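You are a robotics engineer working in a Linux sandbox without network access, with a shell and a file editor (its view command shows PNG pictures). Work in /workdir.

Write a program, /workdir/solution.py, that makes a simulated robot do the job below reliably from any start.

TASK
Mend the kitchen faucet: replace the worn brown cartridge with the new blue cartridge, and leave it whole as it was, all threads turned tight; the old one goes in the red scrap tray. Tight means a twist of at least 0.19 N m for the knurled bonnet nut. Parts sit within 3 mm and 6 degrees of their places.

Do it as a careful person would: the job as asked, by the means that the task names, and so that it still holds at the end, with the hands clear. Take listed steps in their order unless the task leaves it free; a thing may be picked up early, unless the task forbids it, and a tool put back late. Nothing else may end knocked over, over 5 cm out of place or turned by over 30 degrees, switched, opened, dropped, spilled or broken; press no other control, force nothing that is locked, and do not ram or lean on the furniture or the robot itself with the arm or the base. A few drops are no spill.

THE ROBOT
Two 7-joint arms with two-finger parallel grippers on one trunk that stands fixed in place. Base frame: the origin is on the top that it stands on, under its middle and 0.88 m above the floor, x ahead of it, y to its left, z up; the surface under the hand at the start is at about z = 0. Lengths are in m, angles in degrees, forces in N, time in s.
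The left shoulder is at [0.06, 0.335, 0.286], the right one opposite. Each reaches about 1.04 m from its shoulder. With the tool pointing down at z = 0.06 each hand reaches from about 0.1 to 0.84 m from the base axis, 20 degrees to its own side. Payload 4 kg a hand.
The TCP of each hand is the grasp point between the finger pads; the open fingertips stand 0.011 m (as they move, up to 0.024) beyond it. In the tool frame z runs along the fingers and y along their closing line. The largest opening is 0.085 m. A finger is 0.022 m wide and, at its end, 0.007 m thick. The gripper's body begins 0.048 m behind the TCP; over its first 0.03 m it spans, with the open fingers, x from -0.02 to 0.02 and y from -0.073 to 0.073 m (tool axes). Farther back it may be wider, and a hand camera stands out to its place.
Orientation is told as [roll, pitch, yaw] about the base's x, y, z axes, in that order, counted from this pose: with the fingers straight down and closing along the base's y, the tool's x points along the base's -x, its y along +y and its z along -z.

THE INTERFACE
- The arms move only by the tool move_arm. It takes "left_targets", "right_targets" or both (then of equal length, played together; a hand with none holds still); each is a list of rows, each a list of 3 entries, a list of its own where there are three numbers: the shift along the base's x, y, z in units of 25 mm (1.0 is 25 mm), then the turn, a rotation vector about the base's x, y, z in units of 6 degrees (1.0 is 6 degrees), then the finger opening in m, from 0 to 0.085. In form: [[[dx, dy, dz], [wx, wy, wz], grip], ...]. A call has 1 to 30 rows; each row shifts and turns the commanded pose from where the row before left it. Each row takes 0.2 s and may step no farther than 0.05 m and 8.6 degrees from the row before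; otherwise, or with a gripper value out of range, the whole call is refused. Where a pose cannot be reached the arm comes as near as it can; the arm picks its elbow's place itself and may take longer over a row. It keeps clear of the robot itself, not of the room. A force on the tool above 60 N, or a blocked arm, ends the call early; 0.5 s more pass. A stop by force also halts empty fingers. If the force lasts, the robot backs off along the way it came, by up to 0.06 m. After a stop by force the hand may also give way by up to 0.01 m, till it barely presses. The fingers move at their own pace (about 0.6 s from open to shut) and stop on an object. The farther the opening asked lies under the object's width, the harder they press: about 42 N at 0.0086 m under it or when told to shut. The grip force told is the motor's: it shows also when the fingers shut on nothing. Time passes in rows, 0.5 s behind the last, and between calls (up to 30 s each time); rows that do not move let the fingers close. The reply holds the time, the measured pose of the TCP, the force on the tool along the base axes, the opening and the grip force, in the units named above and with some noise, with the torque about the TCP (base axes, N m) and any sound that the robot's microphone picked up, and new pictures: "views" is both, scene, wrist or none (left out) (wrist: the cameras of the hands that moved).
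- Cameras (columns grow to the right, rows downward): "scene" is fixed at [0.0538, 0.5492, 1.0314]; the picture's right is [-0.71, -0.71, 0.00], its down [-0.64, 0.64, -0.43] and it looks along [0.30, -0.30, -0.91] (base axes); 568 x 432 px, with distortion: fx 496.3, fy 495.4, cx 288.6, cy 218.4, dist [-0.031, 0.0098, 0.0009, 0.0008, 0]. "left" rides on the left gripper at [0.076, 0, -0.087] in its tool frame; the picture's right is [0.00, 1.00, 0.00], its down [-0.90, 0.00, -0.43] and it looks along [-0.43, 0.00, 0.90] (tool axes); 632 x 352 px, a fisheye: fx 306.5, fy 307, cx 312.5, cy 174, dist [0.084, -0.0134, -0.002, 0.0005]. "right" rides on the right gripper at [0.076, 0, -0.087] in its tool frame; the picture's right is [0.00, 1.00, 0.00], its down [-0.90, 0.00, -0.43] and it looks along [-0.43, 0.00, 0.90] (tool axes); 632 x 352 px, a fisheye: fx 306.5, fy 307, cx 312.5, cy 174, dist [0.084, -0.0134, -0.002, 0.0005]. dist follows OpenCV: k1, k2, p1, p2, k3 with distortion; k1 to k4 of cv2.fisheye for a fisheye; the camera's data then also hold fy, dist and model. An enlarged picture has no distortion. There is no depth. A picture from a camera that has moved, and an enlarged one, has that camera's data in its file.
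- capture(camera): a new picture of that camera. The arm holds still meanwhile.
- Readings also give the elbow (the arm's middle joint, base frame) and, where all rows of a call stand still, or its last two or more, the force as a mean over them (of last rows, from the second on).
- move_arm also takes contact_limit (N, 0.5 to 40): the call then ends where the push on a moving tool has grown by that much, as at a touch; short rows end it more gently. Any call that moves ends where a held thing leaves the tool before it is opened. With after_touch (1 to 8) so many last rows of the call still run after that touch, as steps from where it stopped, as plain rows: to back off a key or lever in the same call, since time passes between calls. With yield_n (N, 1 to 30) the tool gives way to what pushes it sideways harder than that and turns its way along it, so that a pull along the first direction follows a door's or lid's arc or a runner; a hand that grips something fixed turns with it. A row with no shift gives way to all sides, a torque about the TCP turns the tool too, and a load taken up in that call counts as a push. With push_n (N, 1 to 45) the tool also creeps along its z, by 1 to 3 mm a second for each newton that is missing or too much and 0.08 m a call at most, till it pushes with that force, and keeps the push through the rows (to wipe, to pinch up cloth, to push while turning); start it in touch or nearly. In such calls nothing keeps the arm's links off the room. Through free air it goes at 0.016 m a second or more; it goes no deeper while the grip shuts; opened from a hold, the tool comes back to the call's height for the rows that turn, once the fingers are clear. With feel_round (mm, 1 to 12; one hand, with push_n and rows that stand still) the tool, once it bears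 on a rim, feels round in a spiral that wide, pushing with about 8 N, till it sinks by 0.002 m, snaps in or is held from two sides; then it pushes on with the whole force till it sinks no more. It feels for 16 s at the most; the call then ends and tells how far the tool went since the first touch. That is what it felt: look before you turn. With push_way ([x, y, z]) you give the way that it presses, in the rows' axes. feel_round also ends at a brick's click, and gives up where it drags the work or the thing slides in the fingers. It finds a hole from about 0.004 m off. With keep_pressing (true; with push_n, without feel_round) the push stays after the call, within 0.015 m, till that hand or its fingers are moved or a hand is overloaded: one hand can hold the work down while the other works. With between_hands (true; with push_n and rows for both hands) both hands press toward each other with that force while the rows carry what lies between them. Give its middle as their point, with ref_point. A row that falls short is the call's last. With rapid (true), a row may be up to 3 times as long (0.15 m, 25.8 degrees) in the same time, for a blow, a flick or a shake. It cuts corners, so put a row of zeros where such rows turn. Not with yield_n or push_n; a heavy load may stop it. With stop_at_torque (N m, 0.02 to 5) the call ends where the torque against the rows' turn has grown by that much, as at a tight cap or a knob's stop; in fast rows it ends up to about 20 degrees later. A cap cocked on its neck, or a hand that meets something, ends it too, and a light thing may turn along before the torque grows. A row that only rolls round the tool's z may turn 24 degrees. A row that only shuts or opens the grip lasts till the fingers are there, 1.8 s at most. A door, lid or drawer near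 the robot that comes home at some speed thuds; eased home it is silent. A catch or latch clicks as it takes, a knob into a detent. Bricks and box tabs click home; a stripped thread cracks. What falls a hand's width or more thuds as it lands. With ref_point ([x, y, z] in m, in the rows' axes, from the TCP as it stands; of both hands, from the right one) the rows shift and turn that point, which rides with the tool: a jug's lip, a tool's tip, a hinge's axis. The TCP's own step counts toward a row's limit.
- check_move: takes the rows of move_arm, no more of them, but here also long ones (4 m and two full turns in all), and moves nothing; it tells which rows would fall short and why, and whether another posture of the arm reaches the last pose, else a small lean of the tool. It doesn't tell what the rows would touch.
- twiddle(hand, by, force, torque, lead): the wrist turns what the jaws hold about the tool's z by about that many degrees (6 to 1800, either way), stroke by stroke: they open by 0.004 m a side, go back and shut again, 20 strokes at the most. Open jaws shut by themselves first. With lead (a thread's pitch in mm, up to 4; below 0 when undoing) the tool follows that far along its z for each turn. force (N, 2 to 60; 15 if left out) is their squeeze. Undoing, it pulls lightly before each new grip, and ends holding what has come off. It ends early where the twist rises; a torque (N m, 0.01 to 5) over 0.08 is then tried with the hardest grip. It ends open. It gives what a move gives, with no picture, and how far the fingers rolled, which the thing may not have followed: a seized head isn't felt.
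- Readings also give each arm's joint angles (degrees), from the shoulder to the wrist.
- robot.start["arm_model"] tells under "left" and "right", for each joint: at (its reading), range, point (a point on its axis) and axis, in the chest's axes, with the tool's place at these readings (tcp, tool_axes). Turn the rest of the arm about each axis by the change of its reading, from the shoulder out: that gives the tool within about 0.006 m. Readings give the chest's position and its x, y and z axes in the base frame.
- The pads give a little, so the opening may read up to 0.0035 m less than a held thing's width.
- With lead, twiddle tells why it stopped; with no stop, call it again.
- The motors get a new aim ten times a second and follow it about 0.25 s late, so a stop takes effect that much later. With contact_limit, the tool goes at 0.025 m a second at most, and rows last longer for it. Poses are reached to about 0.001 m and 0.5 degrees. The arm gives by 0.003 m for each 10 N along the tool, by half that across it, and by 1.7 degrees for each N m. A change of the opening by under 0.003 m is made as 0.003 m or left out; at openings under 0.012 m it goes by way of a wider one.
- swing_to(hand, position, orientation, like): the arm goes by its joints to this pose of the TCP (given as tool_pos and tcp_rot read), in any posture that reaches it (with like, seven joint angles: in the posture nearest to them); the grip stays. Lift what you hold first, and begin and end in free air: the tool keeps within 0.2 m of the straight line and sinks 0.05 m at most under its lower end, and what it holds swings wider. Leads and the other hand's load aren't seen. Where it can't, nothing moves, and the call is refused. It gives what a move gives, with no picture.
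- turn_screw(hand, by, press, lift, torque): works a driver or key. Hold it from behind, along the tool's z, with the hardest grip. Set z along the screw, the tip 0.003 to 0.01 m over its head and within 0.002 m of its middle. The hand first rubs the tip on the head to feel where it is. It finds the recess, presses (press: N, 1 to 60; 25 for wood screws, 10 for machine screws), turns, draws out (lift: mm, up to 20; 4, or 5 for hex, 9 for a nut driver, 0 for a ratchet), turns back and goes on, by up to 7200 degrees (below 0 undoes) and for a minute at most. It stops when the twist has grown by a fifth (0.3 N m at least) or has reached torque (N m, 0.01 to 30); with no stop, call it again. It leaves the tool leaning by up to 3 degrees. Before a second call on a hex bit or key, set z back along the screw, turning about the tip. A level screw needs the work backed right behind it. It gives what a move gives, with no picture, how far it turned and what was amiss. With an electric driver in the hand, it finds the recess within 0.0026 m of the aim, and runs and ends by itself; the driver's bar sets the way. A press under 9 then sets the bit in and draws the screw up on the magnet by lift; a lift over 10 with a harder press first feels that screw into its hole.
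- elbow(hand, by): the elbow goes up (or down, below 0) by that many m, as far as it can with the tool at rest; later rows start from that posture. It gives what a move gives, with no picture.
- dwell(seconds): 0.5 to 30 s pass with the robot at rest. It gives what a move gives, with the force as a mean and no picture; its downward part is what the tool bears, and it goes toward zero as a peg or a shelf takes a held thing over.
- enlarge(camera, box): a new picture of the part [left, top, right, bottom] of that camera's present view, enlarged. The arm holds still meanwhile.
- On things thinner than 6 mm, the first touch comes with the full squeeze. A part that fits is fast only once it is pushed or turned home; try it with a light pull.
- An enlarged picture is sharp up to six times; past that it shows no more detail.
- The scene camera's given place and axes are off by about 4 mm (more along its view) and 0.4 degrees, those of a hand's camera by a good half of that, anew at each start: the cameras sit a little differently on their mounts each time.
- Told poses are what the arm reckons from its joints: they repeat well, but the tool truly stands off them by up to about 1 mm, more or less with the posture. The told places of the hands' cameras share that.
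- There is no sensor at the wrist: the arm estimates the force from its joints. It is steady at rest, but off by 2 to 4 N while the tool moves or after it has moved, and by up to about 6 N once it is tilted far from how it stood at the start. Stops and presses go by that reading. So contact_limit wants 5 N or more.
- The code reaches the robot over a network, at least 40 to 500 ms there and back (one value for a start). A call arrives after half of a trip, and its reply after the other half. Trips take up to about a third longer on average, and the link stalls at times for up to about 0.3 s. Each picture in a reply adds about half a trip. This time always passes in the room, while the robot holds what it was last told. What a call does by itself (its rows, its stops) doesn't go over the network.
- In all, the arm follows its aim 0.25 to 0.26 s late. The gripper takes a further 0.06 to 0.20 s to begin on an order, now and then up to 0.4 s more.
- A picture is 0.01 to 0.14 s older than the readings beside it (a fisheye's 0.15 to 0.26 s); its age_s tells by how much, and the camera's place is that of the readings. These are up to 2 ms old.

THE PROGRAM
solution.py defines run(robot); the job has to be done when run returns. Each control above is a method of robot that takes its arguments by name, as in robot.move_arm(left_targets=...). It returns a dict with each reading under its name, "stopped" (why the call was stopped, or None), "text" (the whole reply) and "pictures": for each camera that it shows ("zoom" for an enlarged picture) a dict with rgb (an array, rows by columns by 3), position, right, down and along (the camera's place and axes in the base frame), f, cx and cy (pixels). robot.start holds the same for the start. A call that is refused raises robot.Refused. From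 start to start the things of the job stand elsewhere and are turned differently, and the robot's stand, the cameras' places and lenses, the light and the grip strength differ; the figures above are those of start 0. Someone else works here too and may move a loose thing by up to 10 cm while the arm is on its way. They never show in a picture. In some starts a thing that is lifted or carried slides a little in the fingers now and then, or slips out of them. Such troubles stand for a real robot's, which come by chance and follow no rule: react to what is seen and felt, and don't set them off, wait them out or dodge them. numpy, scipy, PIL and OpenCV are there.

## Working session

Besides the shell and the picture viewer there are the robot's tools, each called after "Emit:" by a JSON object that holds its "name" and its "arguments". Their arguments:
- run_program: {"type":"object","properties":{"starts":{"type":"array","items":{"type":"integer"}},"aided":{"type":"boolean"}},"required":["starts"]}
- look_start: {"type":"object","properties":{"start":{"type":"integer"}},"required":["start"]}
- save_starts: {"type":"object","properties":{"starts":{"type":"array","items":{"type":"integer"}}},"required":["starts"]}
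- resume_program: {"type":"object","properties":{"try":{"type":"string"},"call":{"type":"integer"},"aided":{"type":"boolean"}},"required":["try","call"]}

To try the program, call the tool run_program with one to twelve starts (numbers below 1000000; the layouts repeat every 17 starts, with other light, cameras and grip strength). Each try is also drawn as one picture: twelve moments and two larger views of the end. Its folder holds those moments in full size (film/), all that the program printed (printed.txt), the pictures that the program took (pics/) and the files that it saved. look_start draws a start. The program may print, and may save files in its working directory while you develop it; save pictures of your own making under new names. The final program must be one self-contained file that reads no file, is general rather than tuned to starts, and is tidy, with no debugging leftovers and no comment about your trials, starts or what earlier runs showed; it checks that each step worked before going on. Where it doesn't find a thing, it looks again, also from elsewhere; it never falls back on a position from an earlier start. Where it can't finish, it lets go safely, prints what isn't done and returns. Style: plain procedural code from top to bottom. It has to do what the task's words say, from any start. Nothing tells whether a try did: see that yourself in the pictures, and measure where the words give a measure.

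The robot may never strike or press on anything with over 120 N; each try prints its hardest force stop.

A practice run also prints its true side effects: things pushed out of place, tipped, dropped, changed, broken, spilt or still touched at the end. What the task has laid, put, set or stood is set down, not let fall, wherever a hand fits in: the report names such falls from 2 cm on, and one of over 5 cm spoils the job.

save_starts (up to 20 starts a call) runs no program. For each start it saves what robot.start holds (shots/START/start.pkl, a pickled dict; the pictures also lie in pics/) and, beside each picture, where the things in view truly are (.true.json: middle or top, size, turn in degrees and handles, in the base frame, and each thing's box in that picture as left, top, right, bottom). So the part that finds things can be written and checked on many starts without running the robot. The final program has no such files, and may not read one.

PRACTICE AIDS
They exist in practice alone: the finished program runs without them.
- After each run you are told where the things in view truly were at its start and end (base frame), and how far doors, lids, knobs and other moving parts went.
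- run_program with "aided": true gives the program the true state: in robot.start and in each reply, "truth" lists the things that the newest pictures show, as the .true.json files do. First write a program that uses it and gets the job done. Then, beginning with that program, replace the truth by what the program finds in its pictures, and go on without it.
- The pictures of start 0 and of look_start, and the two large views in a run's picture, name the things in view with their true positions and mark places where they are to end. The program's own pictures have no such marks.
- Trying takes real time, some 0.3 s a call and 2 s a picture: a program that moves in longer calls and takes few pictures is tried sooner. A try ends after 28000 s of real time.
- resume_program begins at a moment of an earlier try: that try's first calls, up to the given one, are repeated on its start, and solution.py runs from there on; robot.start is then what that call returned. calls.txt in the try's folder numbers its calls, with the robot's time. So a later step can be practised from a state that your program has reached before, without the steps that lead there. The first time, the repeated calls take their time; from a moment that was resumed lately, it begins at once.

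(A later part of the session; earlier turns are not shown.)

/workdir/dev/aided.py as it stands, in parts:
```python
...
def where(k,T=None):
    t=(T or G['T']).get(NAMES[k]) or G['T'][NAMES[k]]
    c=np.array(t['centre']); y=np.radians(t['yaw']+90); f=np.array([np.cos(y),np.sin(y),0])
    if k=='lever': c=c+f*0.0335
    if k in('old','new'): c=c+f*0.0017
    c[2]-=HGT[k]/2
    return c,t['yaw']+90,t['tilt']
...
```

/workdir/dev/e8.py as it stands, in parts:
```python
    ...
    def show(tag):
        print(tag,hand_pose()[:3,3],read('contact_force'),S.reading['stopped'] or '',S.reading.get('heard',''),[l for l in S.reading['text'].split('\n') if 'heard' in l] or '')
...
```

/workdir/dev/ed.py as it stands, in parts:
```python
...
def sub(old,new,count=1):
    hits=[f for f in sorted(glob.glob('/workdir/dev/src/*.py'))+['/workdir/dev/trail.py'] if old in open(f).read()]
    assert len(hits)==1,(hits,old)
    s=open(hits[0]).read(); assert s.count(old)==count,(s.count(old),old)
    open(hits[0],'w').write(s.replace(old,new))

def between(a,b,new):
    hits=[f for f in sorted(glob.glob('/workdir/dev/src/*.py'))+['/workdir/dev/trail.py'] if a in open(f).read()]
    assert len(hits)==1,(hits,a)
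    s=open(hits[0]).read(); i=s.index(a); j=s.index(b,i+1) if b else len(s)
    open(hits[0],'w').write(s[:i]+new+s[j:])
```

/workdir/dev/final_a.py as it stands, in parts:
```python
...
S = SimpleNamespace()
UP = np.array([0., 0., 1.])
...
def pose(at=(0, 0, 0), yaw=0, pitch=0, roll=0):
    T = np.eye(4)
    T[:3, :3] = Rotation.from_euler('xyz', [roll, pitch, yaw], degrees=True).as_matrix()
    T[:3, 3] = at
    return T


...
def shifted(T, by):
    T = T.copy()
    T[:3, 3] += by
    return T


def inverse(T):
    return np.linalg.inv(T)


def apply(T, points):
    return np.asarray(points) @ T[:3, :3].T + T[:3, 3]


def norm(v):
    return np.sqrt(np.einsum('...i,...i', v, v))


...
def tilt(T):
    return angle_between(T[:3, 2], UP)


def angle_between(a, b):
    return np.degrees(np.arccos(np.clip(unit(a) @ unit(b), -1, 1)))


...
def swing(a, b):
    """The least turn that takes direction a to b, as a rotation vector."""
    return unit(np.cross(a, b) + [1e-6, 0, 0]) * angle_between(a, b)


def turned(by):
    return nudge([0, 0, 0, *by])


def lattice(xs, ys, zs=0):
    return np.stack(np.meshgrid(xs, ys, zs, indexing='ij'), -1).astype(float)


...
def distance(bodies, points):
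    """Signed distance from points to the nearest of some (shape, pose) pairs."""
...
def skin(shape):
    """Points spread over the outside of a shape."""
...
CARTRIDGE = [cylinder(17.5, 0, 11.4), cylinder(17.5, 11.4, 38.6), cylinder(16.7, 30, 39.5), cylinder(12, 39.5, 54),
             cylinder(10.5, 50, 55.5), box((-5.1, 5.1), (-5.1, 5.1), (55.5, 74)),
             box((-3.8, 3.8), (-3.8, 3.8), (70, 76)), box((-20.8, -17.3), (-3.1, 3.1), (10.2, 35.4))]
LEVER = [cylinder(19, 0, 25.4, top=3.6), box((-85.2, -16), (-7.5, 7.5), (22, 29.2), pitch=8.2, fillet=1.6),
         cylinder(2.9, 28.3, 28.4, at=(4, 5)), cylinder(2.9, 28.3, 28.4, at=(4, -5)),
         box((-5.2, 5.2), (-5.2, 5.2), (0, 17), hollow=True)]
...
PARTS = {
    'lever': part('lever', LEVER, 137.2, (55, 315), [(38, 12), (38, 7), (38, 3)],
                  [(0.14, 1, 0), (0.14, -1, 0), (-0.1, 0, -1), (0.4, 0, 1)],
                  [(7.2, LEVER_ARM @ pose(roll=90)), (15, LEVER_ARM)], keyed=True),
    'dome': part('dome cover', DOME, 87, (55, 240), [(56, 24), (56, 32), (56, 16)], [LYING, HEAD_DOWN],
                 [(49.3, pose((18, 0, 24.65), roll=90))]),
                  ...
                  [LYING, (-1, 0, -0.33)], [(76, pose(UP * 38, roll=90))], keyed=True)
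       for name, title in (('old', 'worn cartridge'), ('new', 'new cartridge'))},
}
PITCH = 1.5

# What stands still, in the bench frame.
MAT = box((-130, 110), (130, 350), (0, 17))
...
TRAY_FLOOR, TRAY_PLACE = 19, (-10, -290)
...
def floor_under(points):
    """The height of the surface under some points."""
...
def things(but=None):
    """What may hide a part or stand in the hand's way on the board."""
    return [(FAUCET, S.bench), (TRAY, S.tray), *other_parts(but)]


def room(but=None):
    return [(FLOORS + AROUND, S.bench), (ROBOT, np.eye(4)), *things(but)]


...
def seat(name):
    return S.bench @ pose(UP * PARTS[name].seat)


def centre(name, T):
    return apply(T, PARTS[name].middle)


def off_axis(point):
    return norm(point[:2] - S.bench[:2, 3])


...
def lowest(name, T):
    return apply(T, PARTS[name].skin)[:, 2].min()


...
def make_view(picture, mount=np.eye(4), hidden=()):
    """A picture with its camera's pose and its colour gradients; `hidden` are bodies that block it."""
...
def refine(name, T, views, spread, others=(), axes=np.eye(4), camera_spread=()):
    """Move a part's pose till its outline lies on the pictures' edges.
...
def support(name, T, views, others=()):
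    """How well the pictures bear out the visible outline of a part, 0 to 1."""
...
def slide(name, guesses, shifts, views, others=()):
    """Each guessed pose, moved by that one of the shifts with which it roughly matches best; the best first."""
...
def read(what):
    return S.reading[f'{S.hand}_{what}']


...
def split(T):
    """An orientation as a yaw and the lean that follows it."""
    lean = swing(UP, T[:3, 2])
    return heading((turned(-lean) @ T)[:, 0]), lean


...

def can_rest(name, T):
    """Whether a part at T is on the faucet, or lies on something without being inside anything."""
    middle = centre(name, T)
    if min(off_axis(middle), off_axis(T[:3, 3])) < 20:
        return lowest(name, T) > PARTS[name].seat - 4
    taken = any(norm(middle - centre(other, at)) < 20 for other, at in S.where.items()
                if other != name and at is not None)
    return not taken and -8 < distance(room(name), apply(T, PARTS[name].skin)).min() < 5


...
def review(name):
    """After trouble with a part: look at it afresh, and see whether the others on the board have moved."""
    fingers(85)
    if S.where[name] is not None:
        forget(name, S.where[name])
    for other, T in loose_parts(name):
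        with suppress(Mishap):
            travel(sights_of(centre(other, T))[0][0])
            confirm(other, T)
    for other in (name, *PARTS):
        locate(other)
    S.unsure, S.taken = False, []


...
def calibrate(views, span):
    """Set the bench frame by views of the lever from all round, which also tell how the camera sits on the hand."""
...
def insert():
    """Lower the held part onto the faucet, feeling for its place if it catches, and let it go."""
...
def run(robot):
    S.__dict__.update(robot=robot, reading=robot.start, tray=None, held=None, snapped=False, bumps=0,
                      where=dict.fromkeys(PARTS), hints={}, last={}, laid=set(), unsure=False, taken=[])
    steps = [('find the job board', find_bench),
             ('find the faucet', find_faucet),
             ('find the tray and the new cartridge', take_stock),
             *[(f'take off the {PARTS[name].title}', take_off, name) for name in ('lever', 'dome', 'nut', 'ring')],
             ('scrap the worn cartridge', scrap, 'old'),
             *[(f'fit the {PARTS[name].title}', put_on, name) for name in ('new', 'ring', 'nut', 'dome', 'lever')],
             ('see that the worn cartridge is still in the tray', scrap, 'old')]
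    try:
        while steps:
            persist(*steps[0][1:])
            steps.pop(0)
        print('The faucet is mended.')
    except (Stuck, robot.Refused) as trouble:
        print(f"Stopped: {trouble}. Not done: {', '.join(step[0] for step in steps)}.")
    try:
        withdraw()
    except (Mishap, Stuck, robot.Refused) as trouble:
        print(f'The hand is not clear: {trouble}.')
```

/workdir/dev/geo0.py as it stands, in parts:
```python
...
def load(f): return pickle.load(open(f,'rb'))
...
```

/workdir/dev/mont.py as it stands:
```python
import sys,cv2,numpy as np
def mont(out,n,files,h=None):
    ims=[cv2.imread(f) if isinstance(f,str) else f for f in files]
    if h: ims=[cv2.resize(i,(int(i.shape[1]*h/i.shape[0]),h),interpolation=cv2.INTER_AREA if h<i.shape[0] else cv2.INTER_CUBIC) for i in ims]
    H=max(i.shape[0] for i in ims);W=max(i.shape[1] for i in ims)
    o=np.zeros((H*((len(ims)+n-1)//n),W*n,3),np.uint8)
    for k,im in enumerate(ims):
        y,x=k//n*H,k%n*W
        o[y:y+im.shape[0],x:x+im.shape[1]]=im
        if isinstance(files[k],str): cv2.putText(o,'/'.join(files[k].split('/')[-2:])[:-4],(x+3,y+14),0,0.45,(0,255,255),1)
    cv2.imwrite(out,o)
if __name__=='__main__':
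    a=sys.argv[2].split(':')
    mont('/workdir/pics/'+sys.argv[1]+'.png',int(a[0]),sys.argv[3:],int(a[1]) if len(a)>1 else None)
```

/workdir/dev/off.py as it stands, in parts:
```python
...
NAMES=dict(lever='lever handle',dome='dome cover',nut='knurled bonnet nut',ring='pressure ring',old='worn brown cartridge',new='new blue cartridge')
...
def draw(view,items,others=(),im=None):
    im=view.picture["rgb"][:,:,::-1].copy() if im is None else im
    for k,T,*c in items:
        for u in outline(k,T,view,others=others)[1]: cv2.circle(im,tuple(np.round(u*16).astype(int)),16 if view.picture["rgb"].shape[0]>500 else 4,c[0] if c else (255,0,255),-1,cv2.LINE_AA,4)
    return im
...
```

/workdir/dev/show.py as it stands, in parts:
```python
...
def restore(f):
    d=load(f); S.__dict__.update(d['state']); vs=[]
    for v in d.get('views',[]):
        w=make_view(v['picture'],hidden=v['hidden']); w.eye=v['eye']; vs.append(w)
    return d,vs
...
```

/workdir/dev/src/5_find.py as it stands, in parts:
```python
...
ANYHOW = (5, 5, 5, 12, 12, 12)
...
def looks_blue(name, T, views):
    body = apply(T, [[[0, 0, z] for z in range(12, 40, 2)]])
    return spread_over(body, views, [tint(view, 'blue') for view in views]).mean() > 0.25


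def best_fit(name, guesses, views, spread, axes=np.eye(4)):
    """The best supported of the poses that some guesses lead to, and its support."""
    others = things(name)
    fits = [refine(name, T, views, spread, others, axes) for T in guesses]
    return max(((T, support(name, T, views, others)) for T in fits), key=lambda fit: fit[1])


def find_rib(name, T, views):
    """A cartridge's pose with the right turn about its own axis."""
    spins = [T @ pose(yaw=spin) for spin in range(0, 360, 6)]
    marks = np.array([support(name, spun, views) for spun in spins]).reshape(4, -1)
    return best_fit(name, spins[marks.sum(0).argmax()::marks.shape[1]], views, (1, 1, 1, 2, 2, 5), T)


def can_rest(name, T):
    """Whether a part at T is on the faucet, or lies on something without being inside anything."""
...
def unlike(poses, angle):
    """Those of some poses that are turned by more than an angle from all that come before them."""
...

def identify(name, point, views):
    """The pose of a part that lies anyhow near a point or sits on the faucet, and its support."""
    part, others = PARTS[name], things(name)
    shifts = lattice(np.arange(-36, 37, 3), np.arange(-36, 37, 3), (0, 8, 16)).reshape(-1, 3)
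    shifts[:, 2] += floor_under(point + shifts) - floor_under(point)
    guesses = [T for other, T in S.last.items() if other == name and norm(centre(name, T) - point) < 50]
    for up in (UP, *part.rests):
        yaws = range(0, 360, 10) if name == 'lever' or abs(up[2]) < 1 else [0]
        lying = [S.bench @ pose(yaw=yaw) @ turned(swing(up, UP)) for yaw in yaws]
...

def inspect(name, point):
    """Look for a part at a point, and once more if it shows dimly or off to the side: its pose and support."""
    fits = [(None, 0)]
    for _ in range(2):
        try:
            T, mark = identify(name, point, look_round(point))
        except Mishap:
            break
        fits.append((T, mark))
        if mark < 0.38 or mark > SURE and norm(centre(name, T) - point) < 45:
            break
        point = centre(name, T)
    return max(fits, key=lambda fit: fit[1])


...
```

View /tmp/a.png

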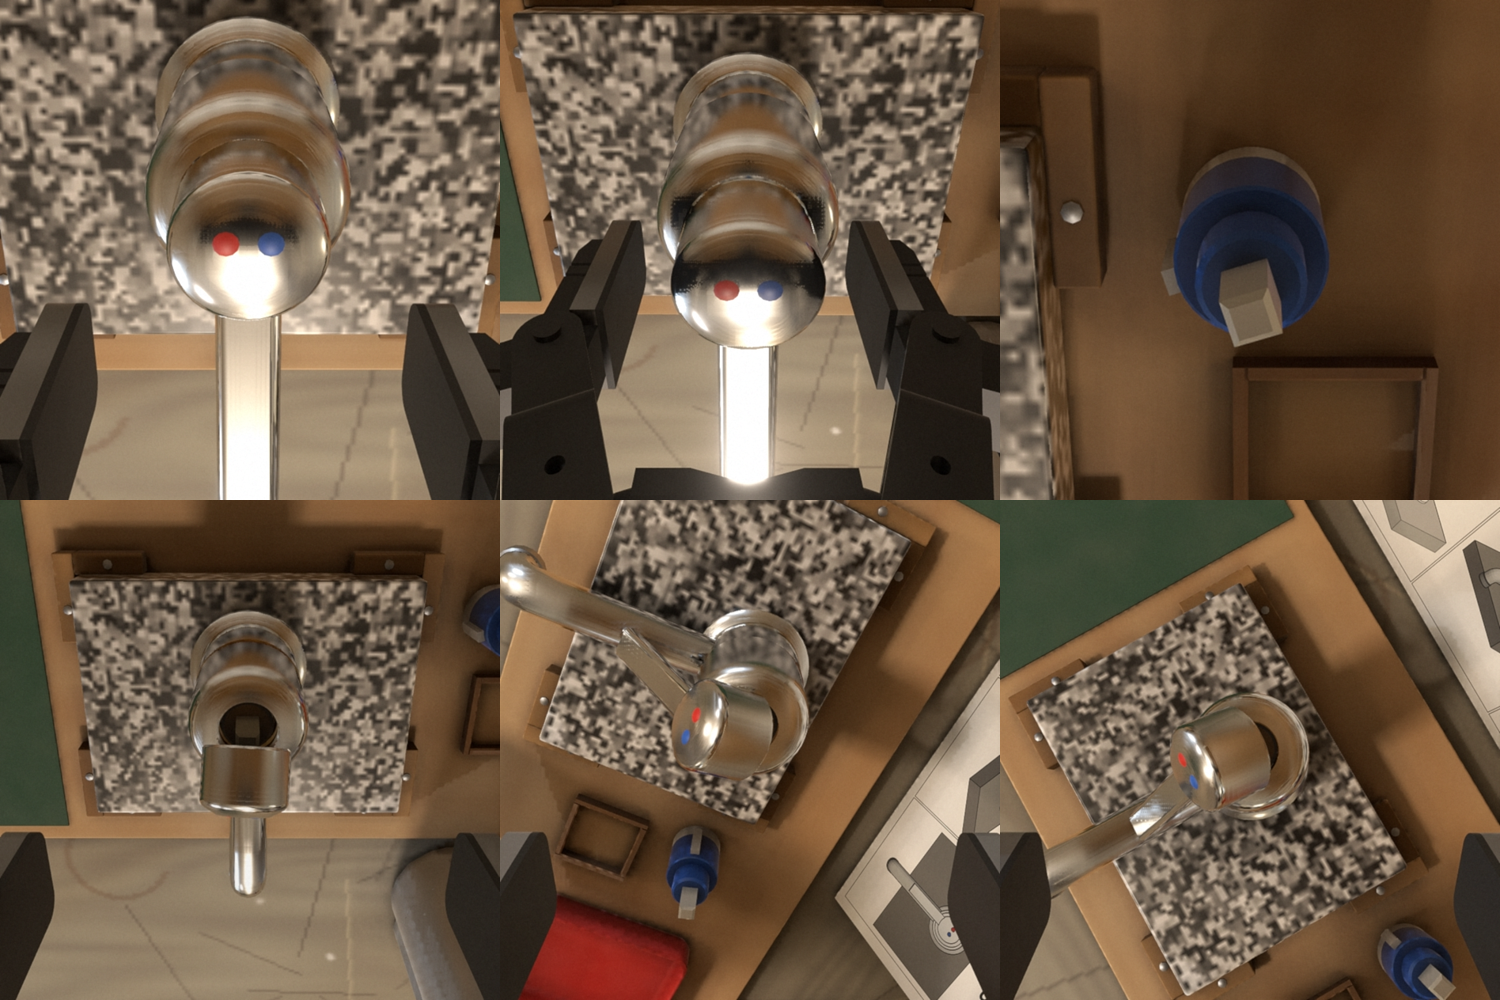

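```bash
cd /workdir && cat dev/show.py; cat dev/trail.py; cat dev/mk.sh; grep -l "slipped" runs/*/printed.txt | tr '\n' ' '
```

```text
exec(open('/workdir/dev/off.py').read())
S.last={}; S.taken=[]
def restore(f):
    d=load(f); S.__dict__.update(d['state']); vs=[]
    for v in d.get('views',[]):
        w=make_view(v['picture'],hidden=v['hidden']); w.eye=v['eye']; vs.append(w)
    return d,vs
if __name__=='__main__':
    ims=[]
    for f in sys.argv[1:]:
        d,vs=restore(f)
        for v in vs: ims.append(draw(v,[(d['name'],d['found'])]) if 'found' in d else v.picture['rgb'][:,:,::-1])
    h=360; ims=[cv2.resize(i,(int(i.shape[1]*h/i.shape[0]),h),interpolation=cv2.INTER_AREA) for i in ims]
    w=max(i.shape[1] for i in ims); ims=[np.pad(i,((0,0),(0,w-i.shape[1]),(0,0))) for i in ims]
    c=3 if w<450 else 2
    while len(ims)%c: ims.append(0*ims[0])
    cv2.imwrite('/workdir/pics/show.png',np.vstack([np.hstack(ims[i:i+c]) for i in range(0,len(ims),c)]))


# ======== dev trailer
import sys, pickle, time, traceback
np.set_printoptions(precision=1, suppress=True, linewidth=200)
_NAMES=dict(lever='lever handle',dome='dome cover',nut='knurled bonnet nut',ring='pressure ring',old='worn brown cartridge',new='new blue cartridge')
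_HGT=dict(lever=35,dome=49,nut=42,ring=8,old=76,new=76)
_D=SimpleNamespace(log=None,depth=0,n=0,truth={},calls=0,pics=0)
def _log(*a):
    print('%4d %6.1f'%(_D.calls,S.reading['clock']),' '*_D.depth,*a,file=_D.log,flush=True)
def _p(T):
    if T is None: return 'None'
    if getattr(S,'bench',None) is not None: T=inverse(S.bench)@T
    y,l=split(T); return '%s y%.1f t%.1f'%(T[:3,3],y,tilt(T))
def _f(x):
    if isinstance(x,np.ndarray) and x.shape==(4,4): return _p(x)
    if isinstance(x,np.ndarray) and x.shape==(3,) and getattr(S,'bench',None) is not None: return str(apply(inverse(S.bench),x))
    if isinstance(x,(float,np.floating)): return '%.2f'%x
    if isinstance(x,SimpleNamespace): return '<%s w%s %s>'%(getattr(x,'name','view'),getattr(x,'width',''),inverse(x.inside)[:3,3] if hasattr(x,'inside') else '')
    if isinstance(x,(list,tuple)): return '('+', '.join(_f(y) for y in x[:4])+')' if len(x)<5 and not (len(x) and hasattr(x[0],'picture')) else '[%d]'%len(x)
    return getattr(x,'__name__',str(x))
def _state():
    return {k:v for k,v in S.__dict__.items() if k in('bench','tray','where','mount','hand','held','camera','hints','laid','grip','bumps','taken','last')}|dict(reading={k:v for k,v in S.reading.items() if k!='pictures'})
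def _dump(tag,**kw):
    _D.n+=1; pk=lambda vs:[dict(picture=v.picture,eye=v.eye,hidden=v.hidden) for v in vs]
    kw={k:(pk(v) if k.endswith('views') else v) for k,v in kw.items()}
    pickle.dump(dict(state=_state(),truth=dict(_D.truth),**kw),open('d%03d_%s.pkl'%(_D.n,tag),'wb')); _log('dump',_D.n,tag)
def _wrap(name,before=True,after=None):
    f=globals()[name]
    def g(*a,**k):
        if before: _log(name,*[_f(x) for x in a])
        _D.depth+=1; t=time.process_time()
        try: r=f(*a,**k)
        except (Mishap,Stuck) as e:
            if not getattr(e,'seen',0): e.seen=1; _log('!!',type(e).__name__,e,'| hand',_p(hand_pose()),'w%.1f'%opening(),S.reading['stopped'])
            raise
        finally: _D.depth-=1
        if after: after(r,time.process_time()-t,*a,**k)
        return r
    g.__name__=name; globals()[name]=g
def _true(name,T):
    t=_D.truth.get(_NAMES[name])
    if not t: return ''
    if t.get('tilt',0)>5: return 'TRUE %s tilt %s'%(apply(inverse(S.bench),np.array(t['centre'])*1000),t['tilt'])
    U=pose(np.array(t['centre'])*1000,t['yaw']+90)@pose((dict(lever=33.5,old=1.7,new=1.7).get(name,0),0,-_HGT[name]/2))
    return 'err %s y%.1f'%(S.bench[:3,:3].T@(T-U)[:3,3],wrap(heading(T[:,0])-heading(U[:,0])) if PARTS[name].keyed else 0)
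def _a_fit(r,t,name,guesses,views,spread,*a):
    if len(views)==1 and len(guesses)==2: return
    _log('fit',name,'%.2f'%r[1],_p(r[0]),_true(name,r[0]),'n%d v%d'%(len(guesses),len(views)))
    if len(views)==1 and len(guesses)==1 and r[1]<0.62: _dump('low_'+name,name=name,guess=guesses[0],found=r[0],views=views)
def _a_ident(r,t,name,point,views):
    _log('identified',name,'%.2f'%r[1],_p(r[0]),'%.0fs'%t); _dump('ident_'+name,name=name,point=point,found=r[0],mark=r[1],views=views)
def _a_go(r,t,T,*a,**k):
    if k: _log('go->',r,_p(hand_pose()),'aim',_p(T),'F',read('contact_force'),'held',_p(held_pose()) if S.held else '')
def _a_play(r,t,steps,still=2,**k):
    if 'push_n' in k or 'stop_at_torque' in k or len(steps)==24 and not any(steps[0][:5]) or 'out of reach' in S.reading['text']:
        _log('play',k,r,_p(hand_pose()),'F',read('contact_force'),'M',read('moment'),[l[:200] for l in S.reading['text'].split('\n') if not l.startswith(('left_','right_','clock','chest','left joints','right joints'))])
def _a_travel(r,t,goal,*a): _log('at',_p(hand_pose()),'j',np.array(read('joint angles')).round(),'roll %.0f'%posture(goal).roll,'%.1fs'%t)
def _a_plan(r,t,name,T,to_fit,may_tumble=True):
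    if may_tumble:
        _log('plan','%.1fs'%t,None if r is None else ('hand',_p(T@inverse(r[0].inside)),'w',r[0].width,r[1],r[2]))
        if r is None: _dump('noplan',name=name,T=T,to_fit=to_fit)
def _a_survey(r,t): _dump('survey',views=r,first_parts=getattr(S,'first_parts',None))
for _n in ('find_bench','persist','come_to','take','let_go','set_down','insert','unscrew','tighten','press_lever','inspect','withdraw','release','shove','unwind','review','make_room'): _wrap(_n)
_wrap('find_faucet',True,lambda r,t:_log('bench',S.bench[:2,3],'%.2f'%heading(S.bench[:,0]),'mount',S.mount[:3,3],np.round(Rotation.from_matrix(S.mount[:3,:3]).as_rotvec(degrees=True),2).tolist(),_true('lever',seat('lever'))))
_wrap('best_fit',False,_a_fit); _wrap('identify',False,_a_ident); _wrap('go',False,_a_go); _wrap('play',False,_a_play); _wrap('travel',False,_a_travel); _wrap('plan',False,_a_plan); _wrap('survey',True,_a_survey)
_wrap('calibrate',False,lambda r,t,v,s:_log('calibrated %.2f'%support('lever',seat('lever'),v),S.mount[:3,3])); _wrap('resting_place',False,lambda r,t:_log('rest',_p(r[0]),'gap %.1f'%r[1],'%.0fs'%t)); _wrap('twist',False,lambda r,t:_log('twist',r)); _wrap('spot_bench',False,lambda r,t,v:_log('spot_bench %.2f'%r[0],r[1][:2,3],heading(r[1][:,0]))); _wrap('spot_tray',False,lambda r,t,v:_log('spot_tray %.2f'%r[0],_p(r[1])))
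_wrap('check_hold',False,lambda r,t:_log('hold',S.held.inside[:3,3],'t%.1f'%tilt(S.held.inside),'w%.1f'%opening())); _wrap('confirm',False)
class _Robot:
    def __init__(s,r): s.r=r; s.start=r.start; s.Refused=r.Refused
    def __getattr__(s,n):
        def f(**k):
            r=getattr(s.r,n)(**k); _D.calls+=1
            if 'truth' in r and r.get('pictures'): _D.truth={t['name']:t for t in r['truth']}
            if 'heard' in r['text']: _log('SOUND',[l for l in r['text'].split('\n') if 'heard' in l])
            return r
        return f
_follow=follow_route
def follow_route(goal):
    if S.held and _D.drops>0 and _D.rng.random()<_DROP.get(S.held.name,0) and norm((goal-hand_pose())[:2,3])>60:
        way=route([goal],room()+[(BOARD_SPACE,S.bench)])
        if way and _D.rng.random()<0.55 and S.held.name!='ring':
            for _ in range(400):
                H=pose(way[_D.rng.integers(len(way))][:3,3]*[1,1,0]+[*_D.rng.normal(size=2)*25,_D.rng.uniform(60,120)],_D.rng.uniform(0,360),_D.rng.uniform(40,55))@pose(yaw=_D.rng.uniform(0,360))
                if free_for_travel(H,S.held.width+14,room(),S.held) and strain(H)==0 and abs(H[2,1])<0.45:
                    _D.drops-=1; _follow(H); S.reading=S.robot.move_arm(**{S.hand+'_targets':[[[0,0,0],[0,0,0],0.085]]*3})
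                    _log('DROP tipped',S.held.name,_p(held_pose())); n=S.held.name; S.hints[n],S.held=below(n,centre(n,held_pose())),None; S.grip=85; raise Mishap('dropped')
        if way:
            _D.drops-=1; steps=steps_through(way,30); k=_D.rng.integers(1,len(steps)); g=S.grip
            rows=[[(np.array(s[:3])/25).tolist(),(np.array(s[3:])/6).tolist(),(g if i<k else S.held.width+14)/1000] for i,s in enumerate(steps[:k+2])]
            for i in range(0,len(rows),30): S.reading=S.robot.move_arm(**{S.hand+'_targets':rows[i:i+30]})
            _log('DROP',S.held.name,_p(held_pose())); fingers(0)
    _follow(goal)
_confirm=confirm
def confirm(name,*a):
    r=_confirm(name,*a)
    if not S.unsure and _D.fakes>0 and _D.rng.random()<_DROP.get('fake',0):
        _D.fakes-=1; _log('DROP fake',name,_p(r)); raise Mishap('fake')
    return r
_run=run
def run(robot):
    _D.log=open('log.txt','w'); _D.drops=3; _D.fakes=4; _D.rng=np.random.default_rng(int(robot.start['pictures']['scene']['rgb'].sum())); t=time.process_time()
    try: _run(_Robot(robot))
    except Exception: traceback.print_exc(file=_D.log); print(traceback.format_exc()[-600:])
    _log('end cpu %.0f'%(time.process_time()-t)); _D.log.close()
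cd /workdir; cat dev/src/*.py dev/trail.py > solution.py; echo "_DROP=${1:-{\}}" >> solution.py; python3 -c "exec(open('solution.py').read())"; tail -1 solution.py
runs/016_start5/printed.txt runs/016_start9/printed.txt runs/018_start100/printed.txt runs/018_start101/printed.txt runs/018_start102/printed.txt runs/018_start104/printed.txt runs/018_start106/printed.txt runs/018_start108/printed.txt runs/018_start112/printed.txt runs/018_start114/printed.txt runs/019_start201/printed.txt runs/019_start202/printed.txt runs/019_start204/printed.txt runs/019_start205/printed.txt runs/020_start200/printed.txt runs/020_start209/printed.txt runs/020_start210/printed.txt runs/020_start211/printed.txt runs/020_start213/printed.txt runs/021_start206/printed.txt runs/021_start208/printed.txt runs/021_start215/printed.txt runs/021_start216/printed.txt runs/021_start217/printed.txt runs/021_start219/printed.txt runs/026_start311/printed.txt 
```

```bash
cd /workdir && cat dev/off.py; for f in runs/0{16,17,18,19,20,21,22,23,24,25}_*/log.txt; do awk -v F=$f '/DROP/{d=NR} /slipped out/{ if (NR-d>4) print F, substr($0,1,220)}' $f; done; echo; ls runs | sed 's/_start.*//' | uniq -c | tr '\n' ' '; grep -h "hold " runs/0{16,17,25}_*/log.txt | awk '{print}' | sed 's/.*hold //' | awk '{t=$(NF-1); sub("t","",t); if (t>2) print}' | head -20
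```

```text
import sys,glob,pickle,time,os
import numpy as np, cv2
sys.path.insert(0,'/workdir/dev')
from mont import mont
for f in sorted(glob.glob('/workdir/dev/src/*.py')): exec(compile(open(f).read(),f,'exec'))
np.set_printoptions(precision=2,suppress=True,linewidth=170)
NAMES=dict(lever='lever handle',dome='dome cover',nut='knurled bonnet nut',ring='pressure ring',old='worn brown cartridge',new='new blue cartridge')
HGT=dict(lever=35,dome=49,nut=42,ring=8,old=76,new=76)
def load(f): return pickle.load(open(f,'rb'))
def tpose(k,truth):
    t=[t for t in truth if t['name']==NAMES[k]]
    if not t: return None
    t=t[0]; T=pose(np.array(t['centre'])*1000,t['yaw']+90)
    return T@pose((dict(lever=33.5,old=1.7,new=1.7).get(k,0),0,-HGT[k]/2))
def draw(view,items,others=(),im=None):
    im=view.picture["rgb"][:,:,::-1].copy() if im is None else im
    for k,T,*c in items:
        for u in outline(k,T,view,others=others)[1]: cv2.circle(im,tuple(np.round(u*16).astype(int)),16 if view.picture["rgb"].shape[0]>500 else 4,c[0] if c else (255,0,255),-1,cv2.LINE_AA,4)
    return im
def crop(view,im,P,half,size=440):
    u=project(view,P); h=half*scale(view,P)
    M=np.array([[size/2/h,0,size/2-u[0]*size/2/h],[0,size/2/h,size/2-u[1]*size/2/h]])
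    return cv2.warpAffine(im,M,(size,size),flags=cv2.INTER_CUBIC)
runs/016_start5/log.txt  131  281.0      !! Mishap the bonnet nut slipped out of the fingers | hand [  0.7   7.2 203.8] y126.8 t0.1 w0.0 stopped in row 4 (left hand): the held thing left the tool; the commanded pose is now the measured one
runs/016_start5/log.txt  252  524.8      !! Mishap the new cartridge slipped out of the fingers | hand [  42.  -157.4  104. ] y-10.0 t10.6 w10.0 stopped in row 8 (left hand): the held thing left the tool; the commanded pose is now the measured 
runs/016_start9/log.txt   61  142.2      !! Mishap the lever slipped out of the fingers | hand [ 45.8 262.5  86.2] y-0.0 t0.1 w0.0 stopped in row 15 (left hand): the held thing left the tool; the commanded pose is now the measured one
runs/018_start102/log.txt  348  932.5      !! Mishap the new cartridge slipped out of the fingers | hand [ 26.7 -78.6 144.3] y0.6 t0.2 w0.0 stopped in row 7 (left hand): the held thing left the tool; the commanded pose is now the measured one
runs/020_start209/log.txt  336  793.6      !! Mishap the dome cover slipped out of the fingers | hand [ 37.7 165.  114.3] y-0.1 t0.2 w0.8 stopped in row 6 (left hand): the held thing left the tool; the commanded pose is now the measured one
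runs/021_start206/log.txt   95  238.3      !! Mishap the dome cover slipped out of the fingers | hand [  8.1  28.1 206.1] y-0.1 t0.2 w0.0 stopped in row 6 (left hand): the held thing left the tool; the commanded pose is now the measured one
runs/021_start206/log.txt  613 1361.2      !! Mishap the dome cover slipped out of the fingers | hand [ 44.9 194.6 151. ] y-0.0 t0.3 w0.0 stopped in row 7 (left hand): the held thing left the tool; the commanded pose is now the measured one
runs/021_start206/log.txt  805 1880.0      !! Mishap the dome cover slipped out of the fingers | hand [ 51.9 247.6 137.7] y-56.3 t44.2 w0.0 stopped in row 12 (left hand): the held thing left the tool; the commanded pose is now the measured one
runs/021_start208/log.txt  201  491.9      !! Mishap the pressure ring slipped out of the fingers | hand [-49.5 164.7  80.7] y-0.0 t2.0 w12.4 stopped in row 4 (right hand): the held thing left the tool; the commanded pose is now the measured one

      1 003       1 004       1 005       1 006       2 007       8 008       1 009       1 010       1 011       1 012       6 013       1 014       3 015       7 016       1 017       8 018       8 019       8 020       8 021       1 022       1 023       1 024      12 025      12 026 awk: fatal: cannot open file `runs/017_*/log.txt' for reading: No such file or directory
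awk: fatal: cannot open file `runs/022_*/log.txt' for reading: No such file or directory
awk: fatal: cannot open file `runs/023_*/log.txt' for reading: No such file or directory
awk: fatal: cannot open file `runs/024_*/log.txt' for reading: No such file or directory
grep: runs/017_*/log.txt: No such file or directory
```

```bash
cd /workdir && cp -r dev/src dev/src_026 && python3 - <<'E'
import sys; sys.path.insert(0,'/workdir/dev')
from ed import *
sub("""       for name, title in (('old', 'worn cartridge'), ('new', 'new cartridge'))},
}
""","""       for name, title in (('old', 'worn cartridge'), ('new', 'new cartridge'))},
    'hub': part("lever's hub", LEVER[:1], None, None, [], []),
}
STACK = ('lever', 'dome', 'nut', 'ring')
""")
between("def identify(name, point, views):","def inspect(name, point):",'''def resting_guesses(name, point, views):
    """Rough poses for a part that stands or lies on the floor near a point, or sits on the faucet."""
    others = things(name)
    shifts = lattice(np.arange(-36, 37, 3), np.arange(-36, 37, 3), (0, 8, 16)).reshape(-1, 3)
    shifts[:, 2] += floor_under(point + shifts) - floor_under(point)
    guesses = [T for other, T in S.last.items() if other == name and norm(centre(name, T) - point) < 50]
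    for up in (UP, *PARTS[name].rests):
        yaws = range(0, 360, 10) if name == 'lever' or abs(up[2]) < 1 else [0]
        lying = [S.bench @ pose(yaw=yaw) @ turned(swing(up, UP)) for yaw in yaws]
        lying = [shifted(T, [*(point - centre(name, T))[:2], floor_under(point) - lowest(name, T)]) for T in lying]
        guesses += unlike(slide(name, lying, shifts, views, others), 45)[:4]
    if off_axis(point) < 65:
        leans = [np.eye(4)] + [pose(yaw=way, pitch=lean) @ pose(yaw=-way)
                               for lean in (12, 26, 40) for way in range(0, 360, 60 if lean < 20 else 30)]
        yaws = (0, -20, 20) if name == 'lever' else [0]
        perched = [seat(name) @ lean @ pose(UP * 25, yaw) for lean in leans for yaw in yaws]
        shifts = lattice(np.arange(-9, 10, 3), np.arange(-9, 10, 3), np.arange(-24, 45, 3)).reshape(-1, 3)
        guesses += [seat(name), *unlike(slide(name, perched, shifts, views, others), 10)[:4]]
    return guesses


def propped_guesses(name, point, views):
    """Rough poses for a part that leans at any slant on something near a point; the lever is found by its hub."""
    body, others = 'hub' if name == 'lever' else name, things(name)
    slants = [pose(yaw=way, pitch=slant) for slant in range(10, 180, 20)
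              for way in np.arange(0, 360, 20 / np.sin(np.radians(slant)))]
    radii = norm(PARTS[body].skin - PARTS[body].middle)
    shifts = lattice(*[np.arange(-56, 57, 3.5)] * 3).reshape(-1, 3)
    gaps = distance(room(name), point + shifts)
    shifts = shifts[(norm(shifts) < 60) & (gaps > radii.min() - 3) & (gaps < radii.max())]
    guesses = slide(body, [shifted(T, point - centre(body, T)) for T in slants], shifts, views, others)[:8]
    if name == 'lever':
        hubs = [refine(body, T, views, ANYHOW, others) for T in guesses]
        spun = [T @ pose(yaw=spin) for T in hubs for spin in range(0, 360, 10)]
        guesses = unlike(slide(name, spun, lattice(*[(-2, 0, 2)] * 3).reshape(-1, 3), views, others), 15)[:6]
    return guesses


def identify(name, guesses, views):
    """The pose that some rough guesses for a part lead to, and its support."""
    part, others = PARTS[name], things(name)
    fits = [refine(name, T, views, ANYHOW, others) for T in guesses]
    T, _ = best_fit(name, [T for T in fits if can_rest(name, T)] or fits, views, ANYHOW)
    guesses = [T] + [shifted(T, by * axis) for axis in np.eye(3) for by in (7, -7)]
    if name != 'ring':
        end_for_end = T @ pose(UP * part.skin[:, 2].max(), roll=180)
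        guesses.append(refine(name, end_for_end, views, ANYHOW, others))
    T, mark = best_fit(name, guesses, views, ANYHOW)
    if part.shape is CARTRIDGE:
        T, mark = find_rib(name, T, views)
        mark *= looks_blue(name, T, views) == (name == 'new')
    return T, mark if can_rest(name, T) else 0.7 * mark


''')
E
cat dev/ed.py; grep -n "def inspect" -A3 dev/src/5_find.py
cat > dev/t14.py <<'E'
__name__='x'; exec(open('/workdir/dev/show.py').read())
import json
from PIL import Image
S.bench=pose((215.8,536.8,0),14); S.tray=S.bench@pose((*TRAY_PLACE,0))
S.where={n:seat(n) for n in ('dome','nut','ring','old')}; S.where['lever']=None
def V(n):
    p=json.load(open(f'/workdir/runs/026_start311/pics/{n}_zoom.json')); p['rgb']=np.array(Image.open(f'/workdir/runs/026_start311/pics/{n}_zoom.png').convert('RGB')); return make_view(p)
vs=[V(n) for n in ('095','098','101')]
pt=centre('lever',seat('lever'))
for g in (resting_guesses,propped_guesses):
    t=time.time(); G=g('lever',pt,vs); t1=time.time()-t; T,m=identify('lever',G,vs); print(g.__name__,'%.2f'%m,(inverse(S.bench)@T)[:3,3],tilt(T),can_rest('lever',T),support('lever',T,vs,things('lever')),'%.0f %.0fs'%(t1,time.time()-t))
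cv2.imwrite('/tmp/a.png',np.hstack([cv2.resize(draw(v,[('lever',T)]),(480,480)) for v in vs]))
pickle.dump(T,open('/tmp/T311.pkl','wb'))
E
python3 dev/t14.py
```

```text
import glob
def sub(old,new,count=1):
    hits=[f for f in sorted(glob.glob('/workdir/dev/src/*.py'))+['/workdir/dev/trail.py'] if old in open(f).read()]
    assert len(hits)==1,(hits,old)
    s=open(hits[0]).read(); assert s.count(old)==count,(s.count(old),old)
    open(hits[0],'w').write(s.replace(old,new))

def between(a,b,new):
    hits=[f for f in sorted(glob.glob('/workdir/dev/src/*.py'))+['/workdir/dev/trail.py'] if a in open(f).read()]
    assert len(hits)==1,(hits,a)
    s=open(hits[0]).read(); i=s.index(a); j=s.index(b,i+1) if b else len(s)
    open(hits[0],'w').write(s[:i]+new+s[j:])
196:def inspect(name, point):
197-    """Look for a part at a point, and once more if it shows dimly or off to the side: its pose and support."""
198-    fits = [(None, 0)]
199-    for _ in range(2):
resting_guesses 0.34 [  3.27  -0.61 153.44] 11.301067326757423 True 0.3357222337188703 6 10s
propped_guesses 0.33 [  4.63  -4.94 154.09] 32.29624486831095 True 0.32840057112722165 9 10s
```

```bash
cd /workdir && cat > dev/t14.py <<'E'
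__name__='x'; exec(open('/workdir/dev/show.py').read())
import json
from PIL import Image
R='/workdir/runs/026_start311/pics/'
def P(n):
    p=json.load(open(f'{R}{n}.json')); p['rgb']=np.array(Image.open(f'{R}{n}.png').convert('RGB')); return p
if not os.path.exists('/tmp/c311.pkl'):
    d,_=restore(sorted(glob.glob('/workdir/runs/025_start220/d*ident*'))[0])
    S.bench=pose((215.8,536.8,0),14); S.mount=np.eye(4)
    calibrate([make_view(P(n+'_zoom')) for n in ('023','026','029','031','034','036')],6)
    pickle.dump(dict(S.__dict__),open('/tmp/c311.pkl','wb'))
S.__dict__.update(load('/tmp/c311.pkl')); print(S.bench[:2,3],S.mount[:3,3]); S.hand='left'
S.tray=S.bench@pose((*TRAY_PLACE,0))
S.where={n:seat(n) for n in ('dome','nut','ring','old')}; S.where['lever']=None
vs=[make_view(P(n+'_zoom'),S.mount) for n in ('095','098','101')]
pt=centre('lever',seat('lever'))
if len(sys.argv)>1:
  for g in (resting_guesses,propped_guesses):
    t=time.time(); G=g('lever',pt,vs); t1=time.time()-t; T,m=identify('lever',G,vs); print(g.__name__,'%.2f'%m,(inverse(S.bench)@T)[:3,3],tilt(T),can_rest('lever',T),support('lever',T,vs,things('lever')),'%.0f %.0fs'%(t1,time.time()-t))
  cv2.imwrite('/tmp/a.png',np.hstack([cv2.resize(draw(v,[('lever',T)]),(480,480)) for v in vs]))
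  pickle.dump(T,open('/tmp/T311.pkl','wb'))
E
python3 dev/t14.py 1; cat > /tmp/b.py <<'E'
exec(open('/workdir/dev/t14.py').read())
G=[S.bench@pose((-8,0,152),pitch=p) for p in (-50,-60,-70)]
G=slide('lever',G,lattice(*[np.arange(-15,16,2)]*3).reshape(-1,3),vs,things('lever'))
T,m=identify('lever',G,vs); print(m,(inverse(S.bench)@T)[:3,3],tilt(T),can_rest('lever',T),lowest('lever',T),support('lever',T,vs,things('lever')),support('hub',T,vs,things('lever')), off_axis(centre('lever',T)))
E
python3 /tmp/b.py
```

```text
Traceback (most recent call last):
  File "/workdir/dev/t14.py", line 10, in <module>
    calibrate([make_view(P(n+'_zoom')) for n in ('023','026','029','031','034','036')],6)
    ~~~~~~~~~^^^^^^^^^^^^^^^^^^^^^^^^^^^^^^^^^^^^^^^^^^^^^^^^^^^^^^^^^^^^^^^^^^^^^^^^^^^^
  File "/workdir/dev/src/5_find.py", line 329, in calibrate
    S.where.update({name: seat(name) for name in PARTS if name != 'new'})
                          ~~~~^^^^^^
  File "/workdir/dev/src/2_shapes.py", line 132, in seat
    return S.bench @ pose(UP * PARTS[name].seat)
                          ~~~^~~~~~~~~~~~~~~~~~
TypeError: unsupported operand type(s) for *: 'float' and 'NoneType'
Traceback (most recent call last):
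  File "/tmp/b.py", line 1, in <module>
    exec(open('/workdir/dev/t14.py').read())
    ~~~~^^^^^^^^^^^^^^^^^^^^^^^^^^^^^^^^^^^^
  File "<string>", line 10, in <module>
  File "/workdir/dev/src/5_find.py", line 329, in calibrate
    S.where.update({name: seat(name) for name in PARTS if name != 'new'})
                          ~~~~^^^^^^
  File "/workdir/dev/src/2_shapes.py", line 132, in seat
    return S.bench @ pose(UP * PARTS[name].seat)
                          ~~~^~~~~~~~~~~~~~~~~~
TypeError: unsupported operand type(s) for *: 'float' and 'NoneType'
```

```bash
cd /workdir && python3 - <<'E'
import sys; sys.path.insert(0,'/workdir/dev')
from ed import *
sub("for name in PARTS if name != 'new'})","for name in (*STACK, 'old')})")
sub("for other in (name, *PARTS):","for other in (name, *S.where):")
sub("""                      where=dict.fromkeys(PARTS), hints={}, last={}, laid=set(), unsure=False, taken=[])""",
"""                      hints={}, last={}, laid=set(), unsure=False, taken=[])
    S.where = dict.fromkeys((*STACK, 'old', 'new'))""")
sub("take_off, name) for name in ('lever', 'dome', 'nut', 'ring')],","take_off, name) for name in STACK],")
sub("put_on, name) for name in ('new', 'ring', 'nut', 'dome', 'lever')],","put_on, name) for name in ('new', *STACK[::-1])],")
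E
python3 dev/t14.py 1; python3 /tmp/b.py
```

```text
[215.75 536.86] [ 0.37  2.04 -3.48]
resting_guesses 0.22 [  0.6    0.21 166.87] 163.28059332227537 False 0.32117778215254733 7 11s
propped_guesses 0.32 [  3.1    7.45 160.16] 71.85666848501 True 0.3168694476247045 9 10s
[215.75 536.86] [ 0.37  2.04 -3.48]
0.42814061764552047 [ -3.32   0.65 150.39] 63.63672887016737 False 85.59436840715678 0.611629453779315 0.5784964612109339 20.15808134830118
```

```bash
cd /workdir && cat >> /tmp/b.py <<'E'
TT=T; pickle.dump(T,open('/tmp/T311.pkl','wb'))
name='lever'; point=pt; views=vs
body, others = 'hub', things(name)
slants = [pose(yaw=way, pitch=slant) for slant in range(10, 180, 20) for way in np.arange(0, 360, 20 / np.sin(np.radians(slant)))]
radii = norm(PARTS[body].skin - PARTS[body].middle)
shifts = lattice(*[np.arange(-56, 57, 3.5)] * 3).reshape(-1, 3)
gaps = distance(room(name), point + shifts)
shifts = shifts[(norm(shifts) < 60) & (gaps > radii.min() - 3) & (gaps < radii.max())]
print(len(slants),len(shifts),radii.min(),radii.max(),'true gap',distance(room(name),centre('hub',TT)))
G = slide(body, [shifted(T, point - centre(body, T)) for T in slants], shifts, views, others)
for T in G[:12]:
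    R_=refine('hub',T,views,ANYHOW,others)
    print(centre('hub',T)-centre('hub',TT),'%.0f'%angle_between(T[:3,2],TT[:3,2]),'->',centre('hub',R_)-centre('hub',TT),'%.0f %.2f'%(angle_between(R_[:3,2],TT[:3,2]),support('hub',R_,views,others)))
E
python3 /tmp/b.py
```

```text
[215.75 536.86] [ 0.37  2.04 -3.48]
0.42814061764552047 [ -3.32   0.65 150.39] 63.63672887016737 False 85.59436840715678 0.611629453779315 0.5784964612109339 20.15808134830118
106 4456 12.7 22.853664902799917 true gap 10.034343191830965
[14.58 -1.32 10.42] 78 -> [15.82 -1.6   9.51] 80 0.39
[14.58 -1.32 13.92] 34 -> [15.35  0.44 13.4 ] 43 0.38
[14.58  2.18 10.42] 39 -> [14.62  1.38 11.48] 48 0.39
[14.58 -1.32 13.92] 93 -> [13.14 -1.4  12.05] 94 0.35
[14.58 -1.32 10.42] 67 -> [14.97 -1.14  9.94] 69 0.31
[14.58  5.68 17.42] 76 -> [15.56  5.48 19.32] 83 0.40
[14.58  2.18 13.92] 94 -> [14.27  1.95 13.93] 90 0.36
[14.58 -1.32 10.42] 48 -> [15.88 -0.85 12.2 ] 48 0.37
[14.58  2.18 10.42] 103 -> [15.59  0.57  9.95] 98 0.35
[18.08  2.18 10.42] 132 -> [16.68  0.83 10.01] 131 0.40
[14.58 -1.32 13.92] 88 -> [13.97 -0.27 12.71] 88 0.34
[18.08 -1.32 13.92] 56 -> [18.16 -1.2  11.87] 55 0.34
```

```bash
cd /workdir && sed -i 's/gaps > radii.min() - 3/gaps > 2/; s/for T in G\[:12\]:/for i,T in enumerate(G[:40]):/; s/^    print(centre/    if i<6 or support("hub",R_,views,others)>0.45: print(i,centre/' /tmp/b.py && time python3 /tmp/b.py
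```

```text
[215.75 536.86] [ 0.37  2.04 -3.48]
0.42814061764552047 [ -3.32   0.65 150.39] 63.63672887016737 False 85.59436840715678 0.611629453779315 0.5784964612109339 20.15808134830118
106 6474 12.7 22.853664902799917 true gap 10.034343191830965
0 [14.58 -1.32 10.42] 78 -> [15.82 -1.6   9.51] 80 0.39
1 [ 11.08   9.18 -17.58] 73 -> [ 12.75   8.66 -19.51] 68 0.35
2 [ 7.58  9.18 -7.08] 76 -> [ 8.76  9.96 -5.64] 79 0.37
3 [14.58 -1.32 13.92] 34 -> [15.35  0.44 13.4 ] 43 0.38
4 [  7.58   9.18 -10.58] 103 -> [ 7.13  9.95 -8.51] 102 0.32
5 [ 7.58  5.68 -0.08] 90 -> [8.77 5.85 2.87] 92 0.35
18 [4.08 2.18 3.42] 7 -> [ 1.01  0.14 -0.23] 4 0.52
real	0m11.073s
user	0m10.391s
sys	0m1.226s
```

```bash
cd /workdir && python3 - <<'E'
import sys; sys.path.insert(0,'/workdir/dev')
from ed import *
between("def propped_guesses(","def identify(",'''def propped_guesses(name, point, views):
    """Rough poses for a part that leans at any slant on something near a point."""
    body, others = round_body(name), things(name)
    slants = [pose(yaw=way, pitch=slant) for slant in range(9, 180, 18)
              for way in np.arange(0, 360, 18 / np.sin(np.radians(slant)))]
    shifts = lattice(*[np.arange(-56, 57, 3.5)] * 3).reshape(-1, 3)
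    gaps = distance(room(name), point + shifts)
    shifts = shifts[(norm(shifts) < 60) & (gaps > 2) & (gaps < norm(PARTS[body].skin - PARTS[body].middle).max())]
    guesses = slide(body, [shifted(T, point - centre(body, T)) for T in slants], shifts, views, others)
    guesses = [refine(body, T, views, ANYHOW, others) for T in guesses[:50]]
    guesses = sorted(guesses, key=lambda T: -support(body, T, views, others))[:6]
    if name == 'lever':
        ends = [T @ end for T in guesses for end in (np.eye(4), end_for_end(body))]
        spun = [T @ pose(yaw=spin) for T in unlike(ends, 5) for spin in range(0, 360, 8)]
        guesses = unlike(slide(name, spun, lattice(*[(-2, 0, 2)] * 3).reshape(-1, 3), views, others), 15)[:10]
    return guesses


''')
sub("""    part, others = PARTS[name], things(name)
    fits =""","""    others = things(name)
    fits =""")
sub("""        end_for_end = T @ pose(UP * part.skin[:, 2].max(), roll=180)
        guesses.append(refine(name, end_for_end, views, ANYHOW, others))""","""        guesses.append(refine(name, T @ end_for_end(name), views, ANYHOW, others))""")
sub("    if part.shape is CARTRIDGE:\n        T, mark = find_rib","    if PARTS[name].shape is CARTRIDGE:\n        T, mark = find_rib")
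sub("        return lowest(name, T) > PARTS[name].seat - 4","        return lowest(round_body(name), T) > PARTS[name].seat - 4")
sub('''def can_rest(name, T):''','''def round_body(name):
    return 'hub' if name == 'lever' else name


def end_for_end(name):
    return pose(UP * PARTS[name].skin[:, 2].max(), roll=180)


def can_rest(name, T):''')
E
python3 dev/t14.py 1
cat > dev/t15.py <<'E'
__name__='x'; exec(open('/workdir/dev/show.py').read())
for f in sys.argv[2:]:
    try: d,vs=restore(f)
    except Exception as e: continue
    n=d['name']; tr=d['truth'].get(NAMES[n])
    if not tr: continue
    C=np.array(tr['centre'])*1000; off=norm((C-d['point'])[:2]); near=off<50
    if sys.argv[1]=='near' and (not near or tr.get('tilt',0)<8) or sys.argv[1]=='far' and off<90: continue
    t=time.time(); T,m=identify(n,propped_guesses(n,d['point'],vs),vs)
    c=apply(T,(PARTS[n].skin.max(0)+PARTS[n].skin.min(0))/2)
    e='%s d%.0f t%.0f/%.0f off%.0f'%('OK ' if norm(c-C)<5 and abs(tilt(T)-tr.get('tilt',0))<8 else 'bad',norm(c-C),tilt(T),tr.get('tilt',0),off)
    print(f.split('/')[-2][:3]+f.split('/')[-2][9:],f.split('/')[-1][1:4],n,'%.2f>%.2f'%(d['mark'],m),e,'%.0fs'%(time.time()-t),flush=True)
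E
export OMP_NUM_THREADS=1 OPENBLAS_NUM_THREADS=1
(timeout 560 python3 dev/t15.py near runs/020_*/d*ident*.pkl > /tmp/n1.txt 2>&1 &) ; timeout 560 python3 dev/t15.py near runs/021_*/d*ident*.pkl > /tmp/n2.txt 2>&1; cat /tmp/n1.txt /tmp/n2.txt
```

```text
[215.75 536.86] [ 0.37  2.04 -3.48]
resting_guesses 0.32 [  0.6    0.21 166.87] 163.28059332227537 True 0.32117778215254733 7 12s
propped_guesses 0.40 [  7.34  -2.56 170.65] 64.63810510295001 True 0.3985294514680416 20 23s
Still running in the background as job /tmp/bash_jobs.1000/42e054120c74 (pid 6569).
```

```bash
cat /tmp/n1.txt /tmp/n2.txt
```

```text
020200 010 new 0.64>0.64 OK  d2 t90/90 off5 57s
020200 011 new 0.70>0.70 OK  d1 t90/90 off5 52s
020200 012 ring 0.64>0.66 bad d0 t169/10 off15 14s
020206 005 nut 0.61>0.62 OK  d2 t90/90 off40 43s
020206 007 nut 0.68>0.68 OK  d1 t90/90 off11 50s
020210 009 ring 0.72>0.72 OK  d1 t179/180 off1 19s
020211 004 dome 0.66>0.66 OK  d1 t90/90 off29 36s
021206 009 nut 0.82>0.81 OK  d1 t81/81 off12 43s
021206 010 nut 0.78>0.78 OK  d1 t81/81 off11 45s
021206 013 nut 0.79>0.79 OK  d1 t90/90 off23 41s
021206 021 dome 0.48>0.69 OK  d1 t90/90 off40 34s
021206 022 dome 0.45>0.69 OK  d1 t90/90 off1 39s
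021206 023 dome 0.45>0.70 OK  d1 t90/90 off14 36s
021206 024 dome 0.46>0.70 OK  d1 t90/90 off1 38s
021206 027 dome 0.46>0.67 OK  d1 t90/90 off37 34s
021206 028 dome 0.45>0.68 OK  d1 t90/90 off1 34s
021206 034 dome 0.80>0.80 OK  d1 t180/180 off6 35s
021206 036 dome 0.46>0.60 OK  d1 t89/90 off48 32s
021206 037 dome 0.59>0.59 OK  d1 t90/90 off2 31s
021208 006 new 0.74>0.74 OK  d1 t32/32 off15 53s
021208 007 new 0.74>0.74 OK  d1 t32/32 off2 46s
```

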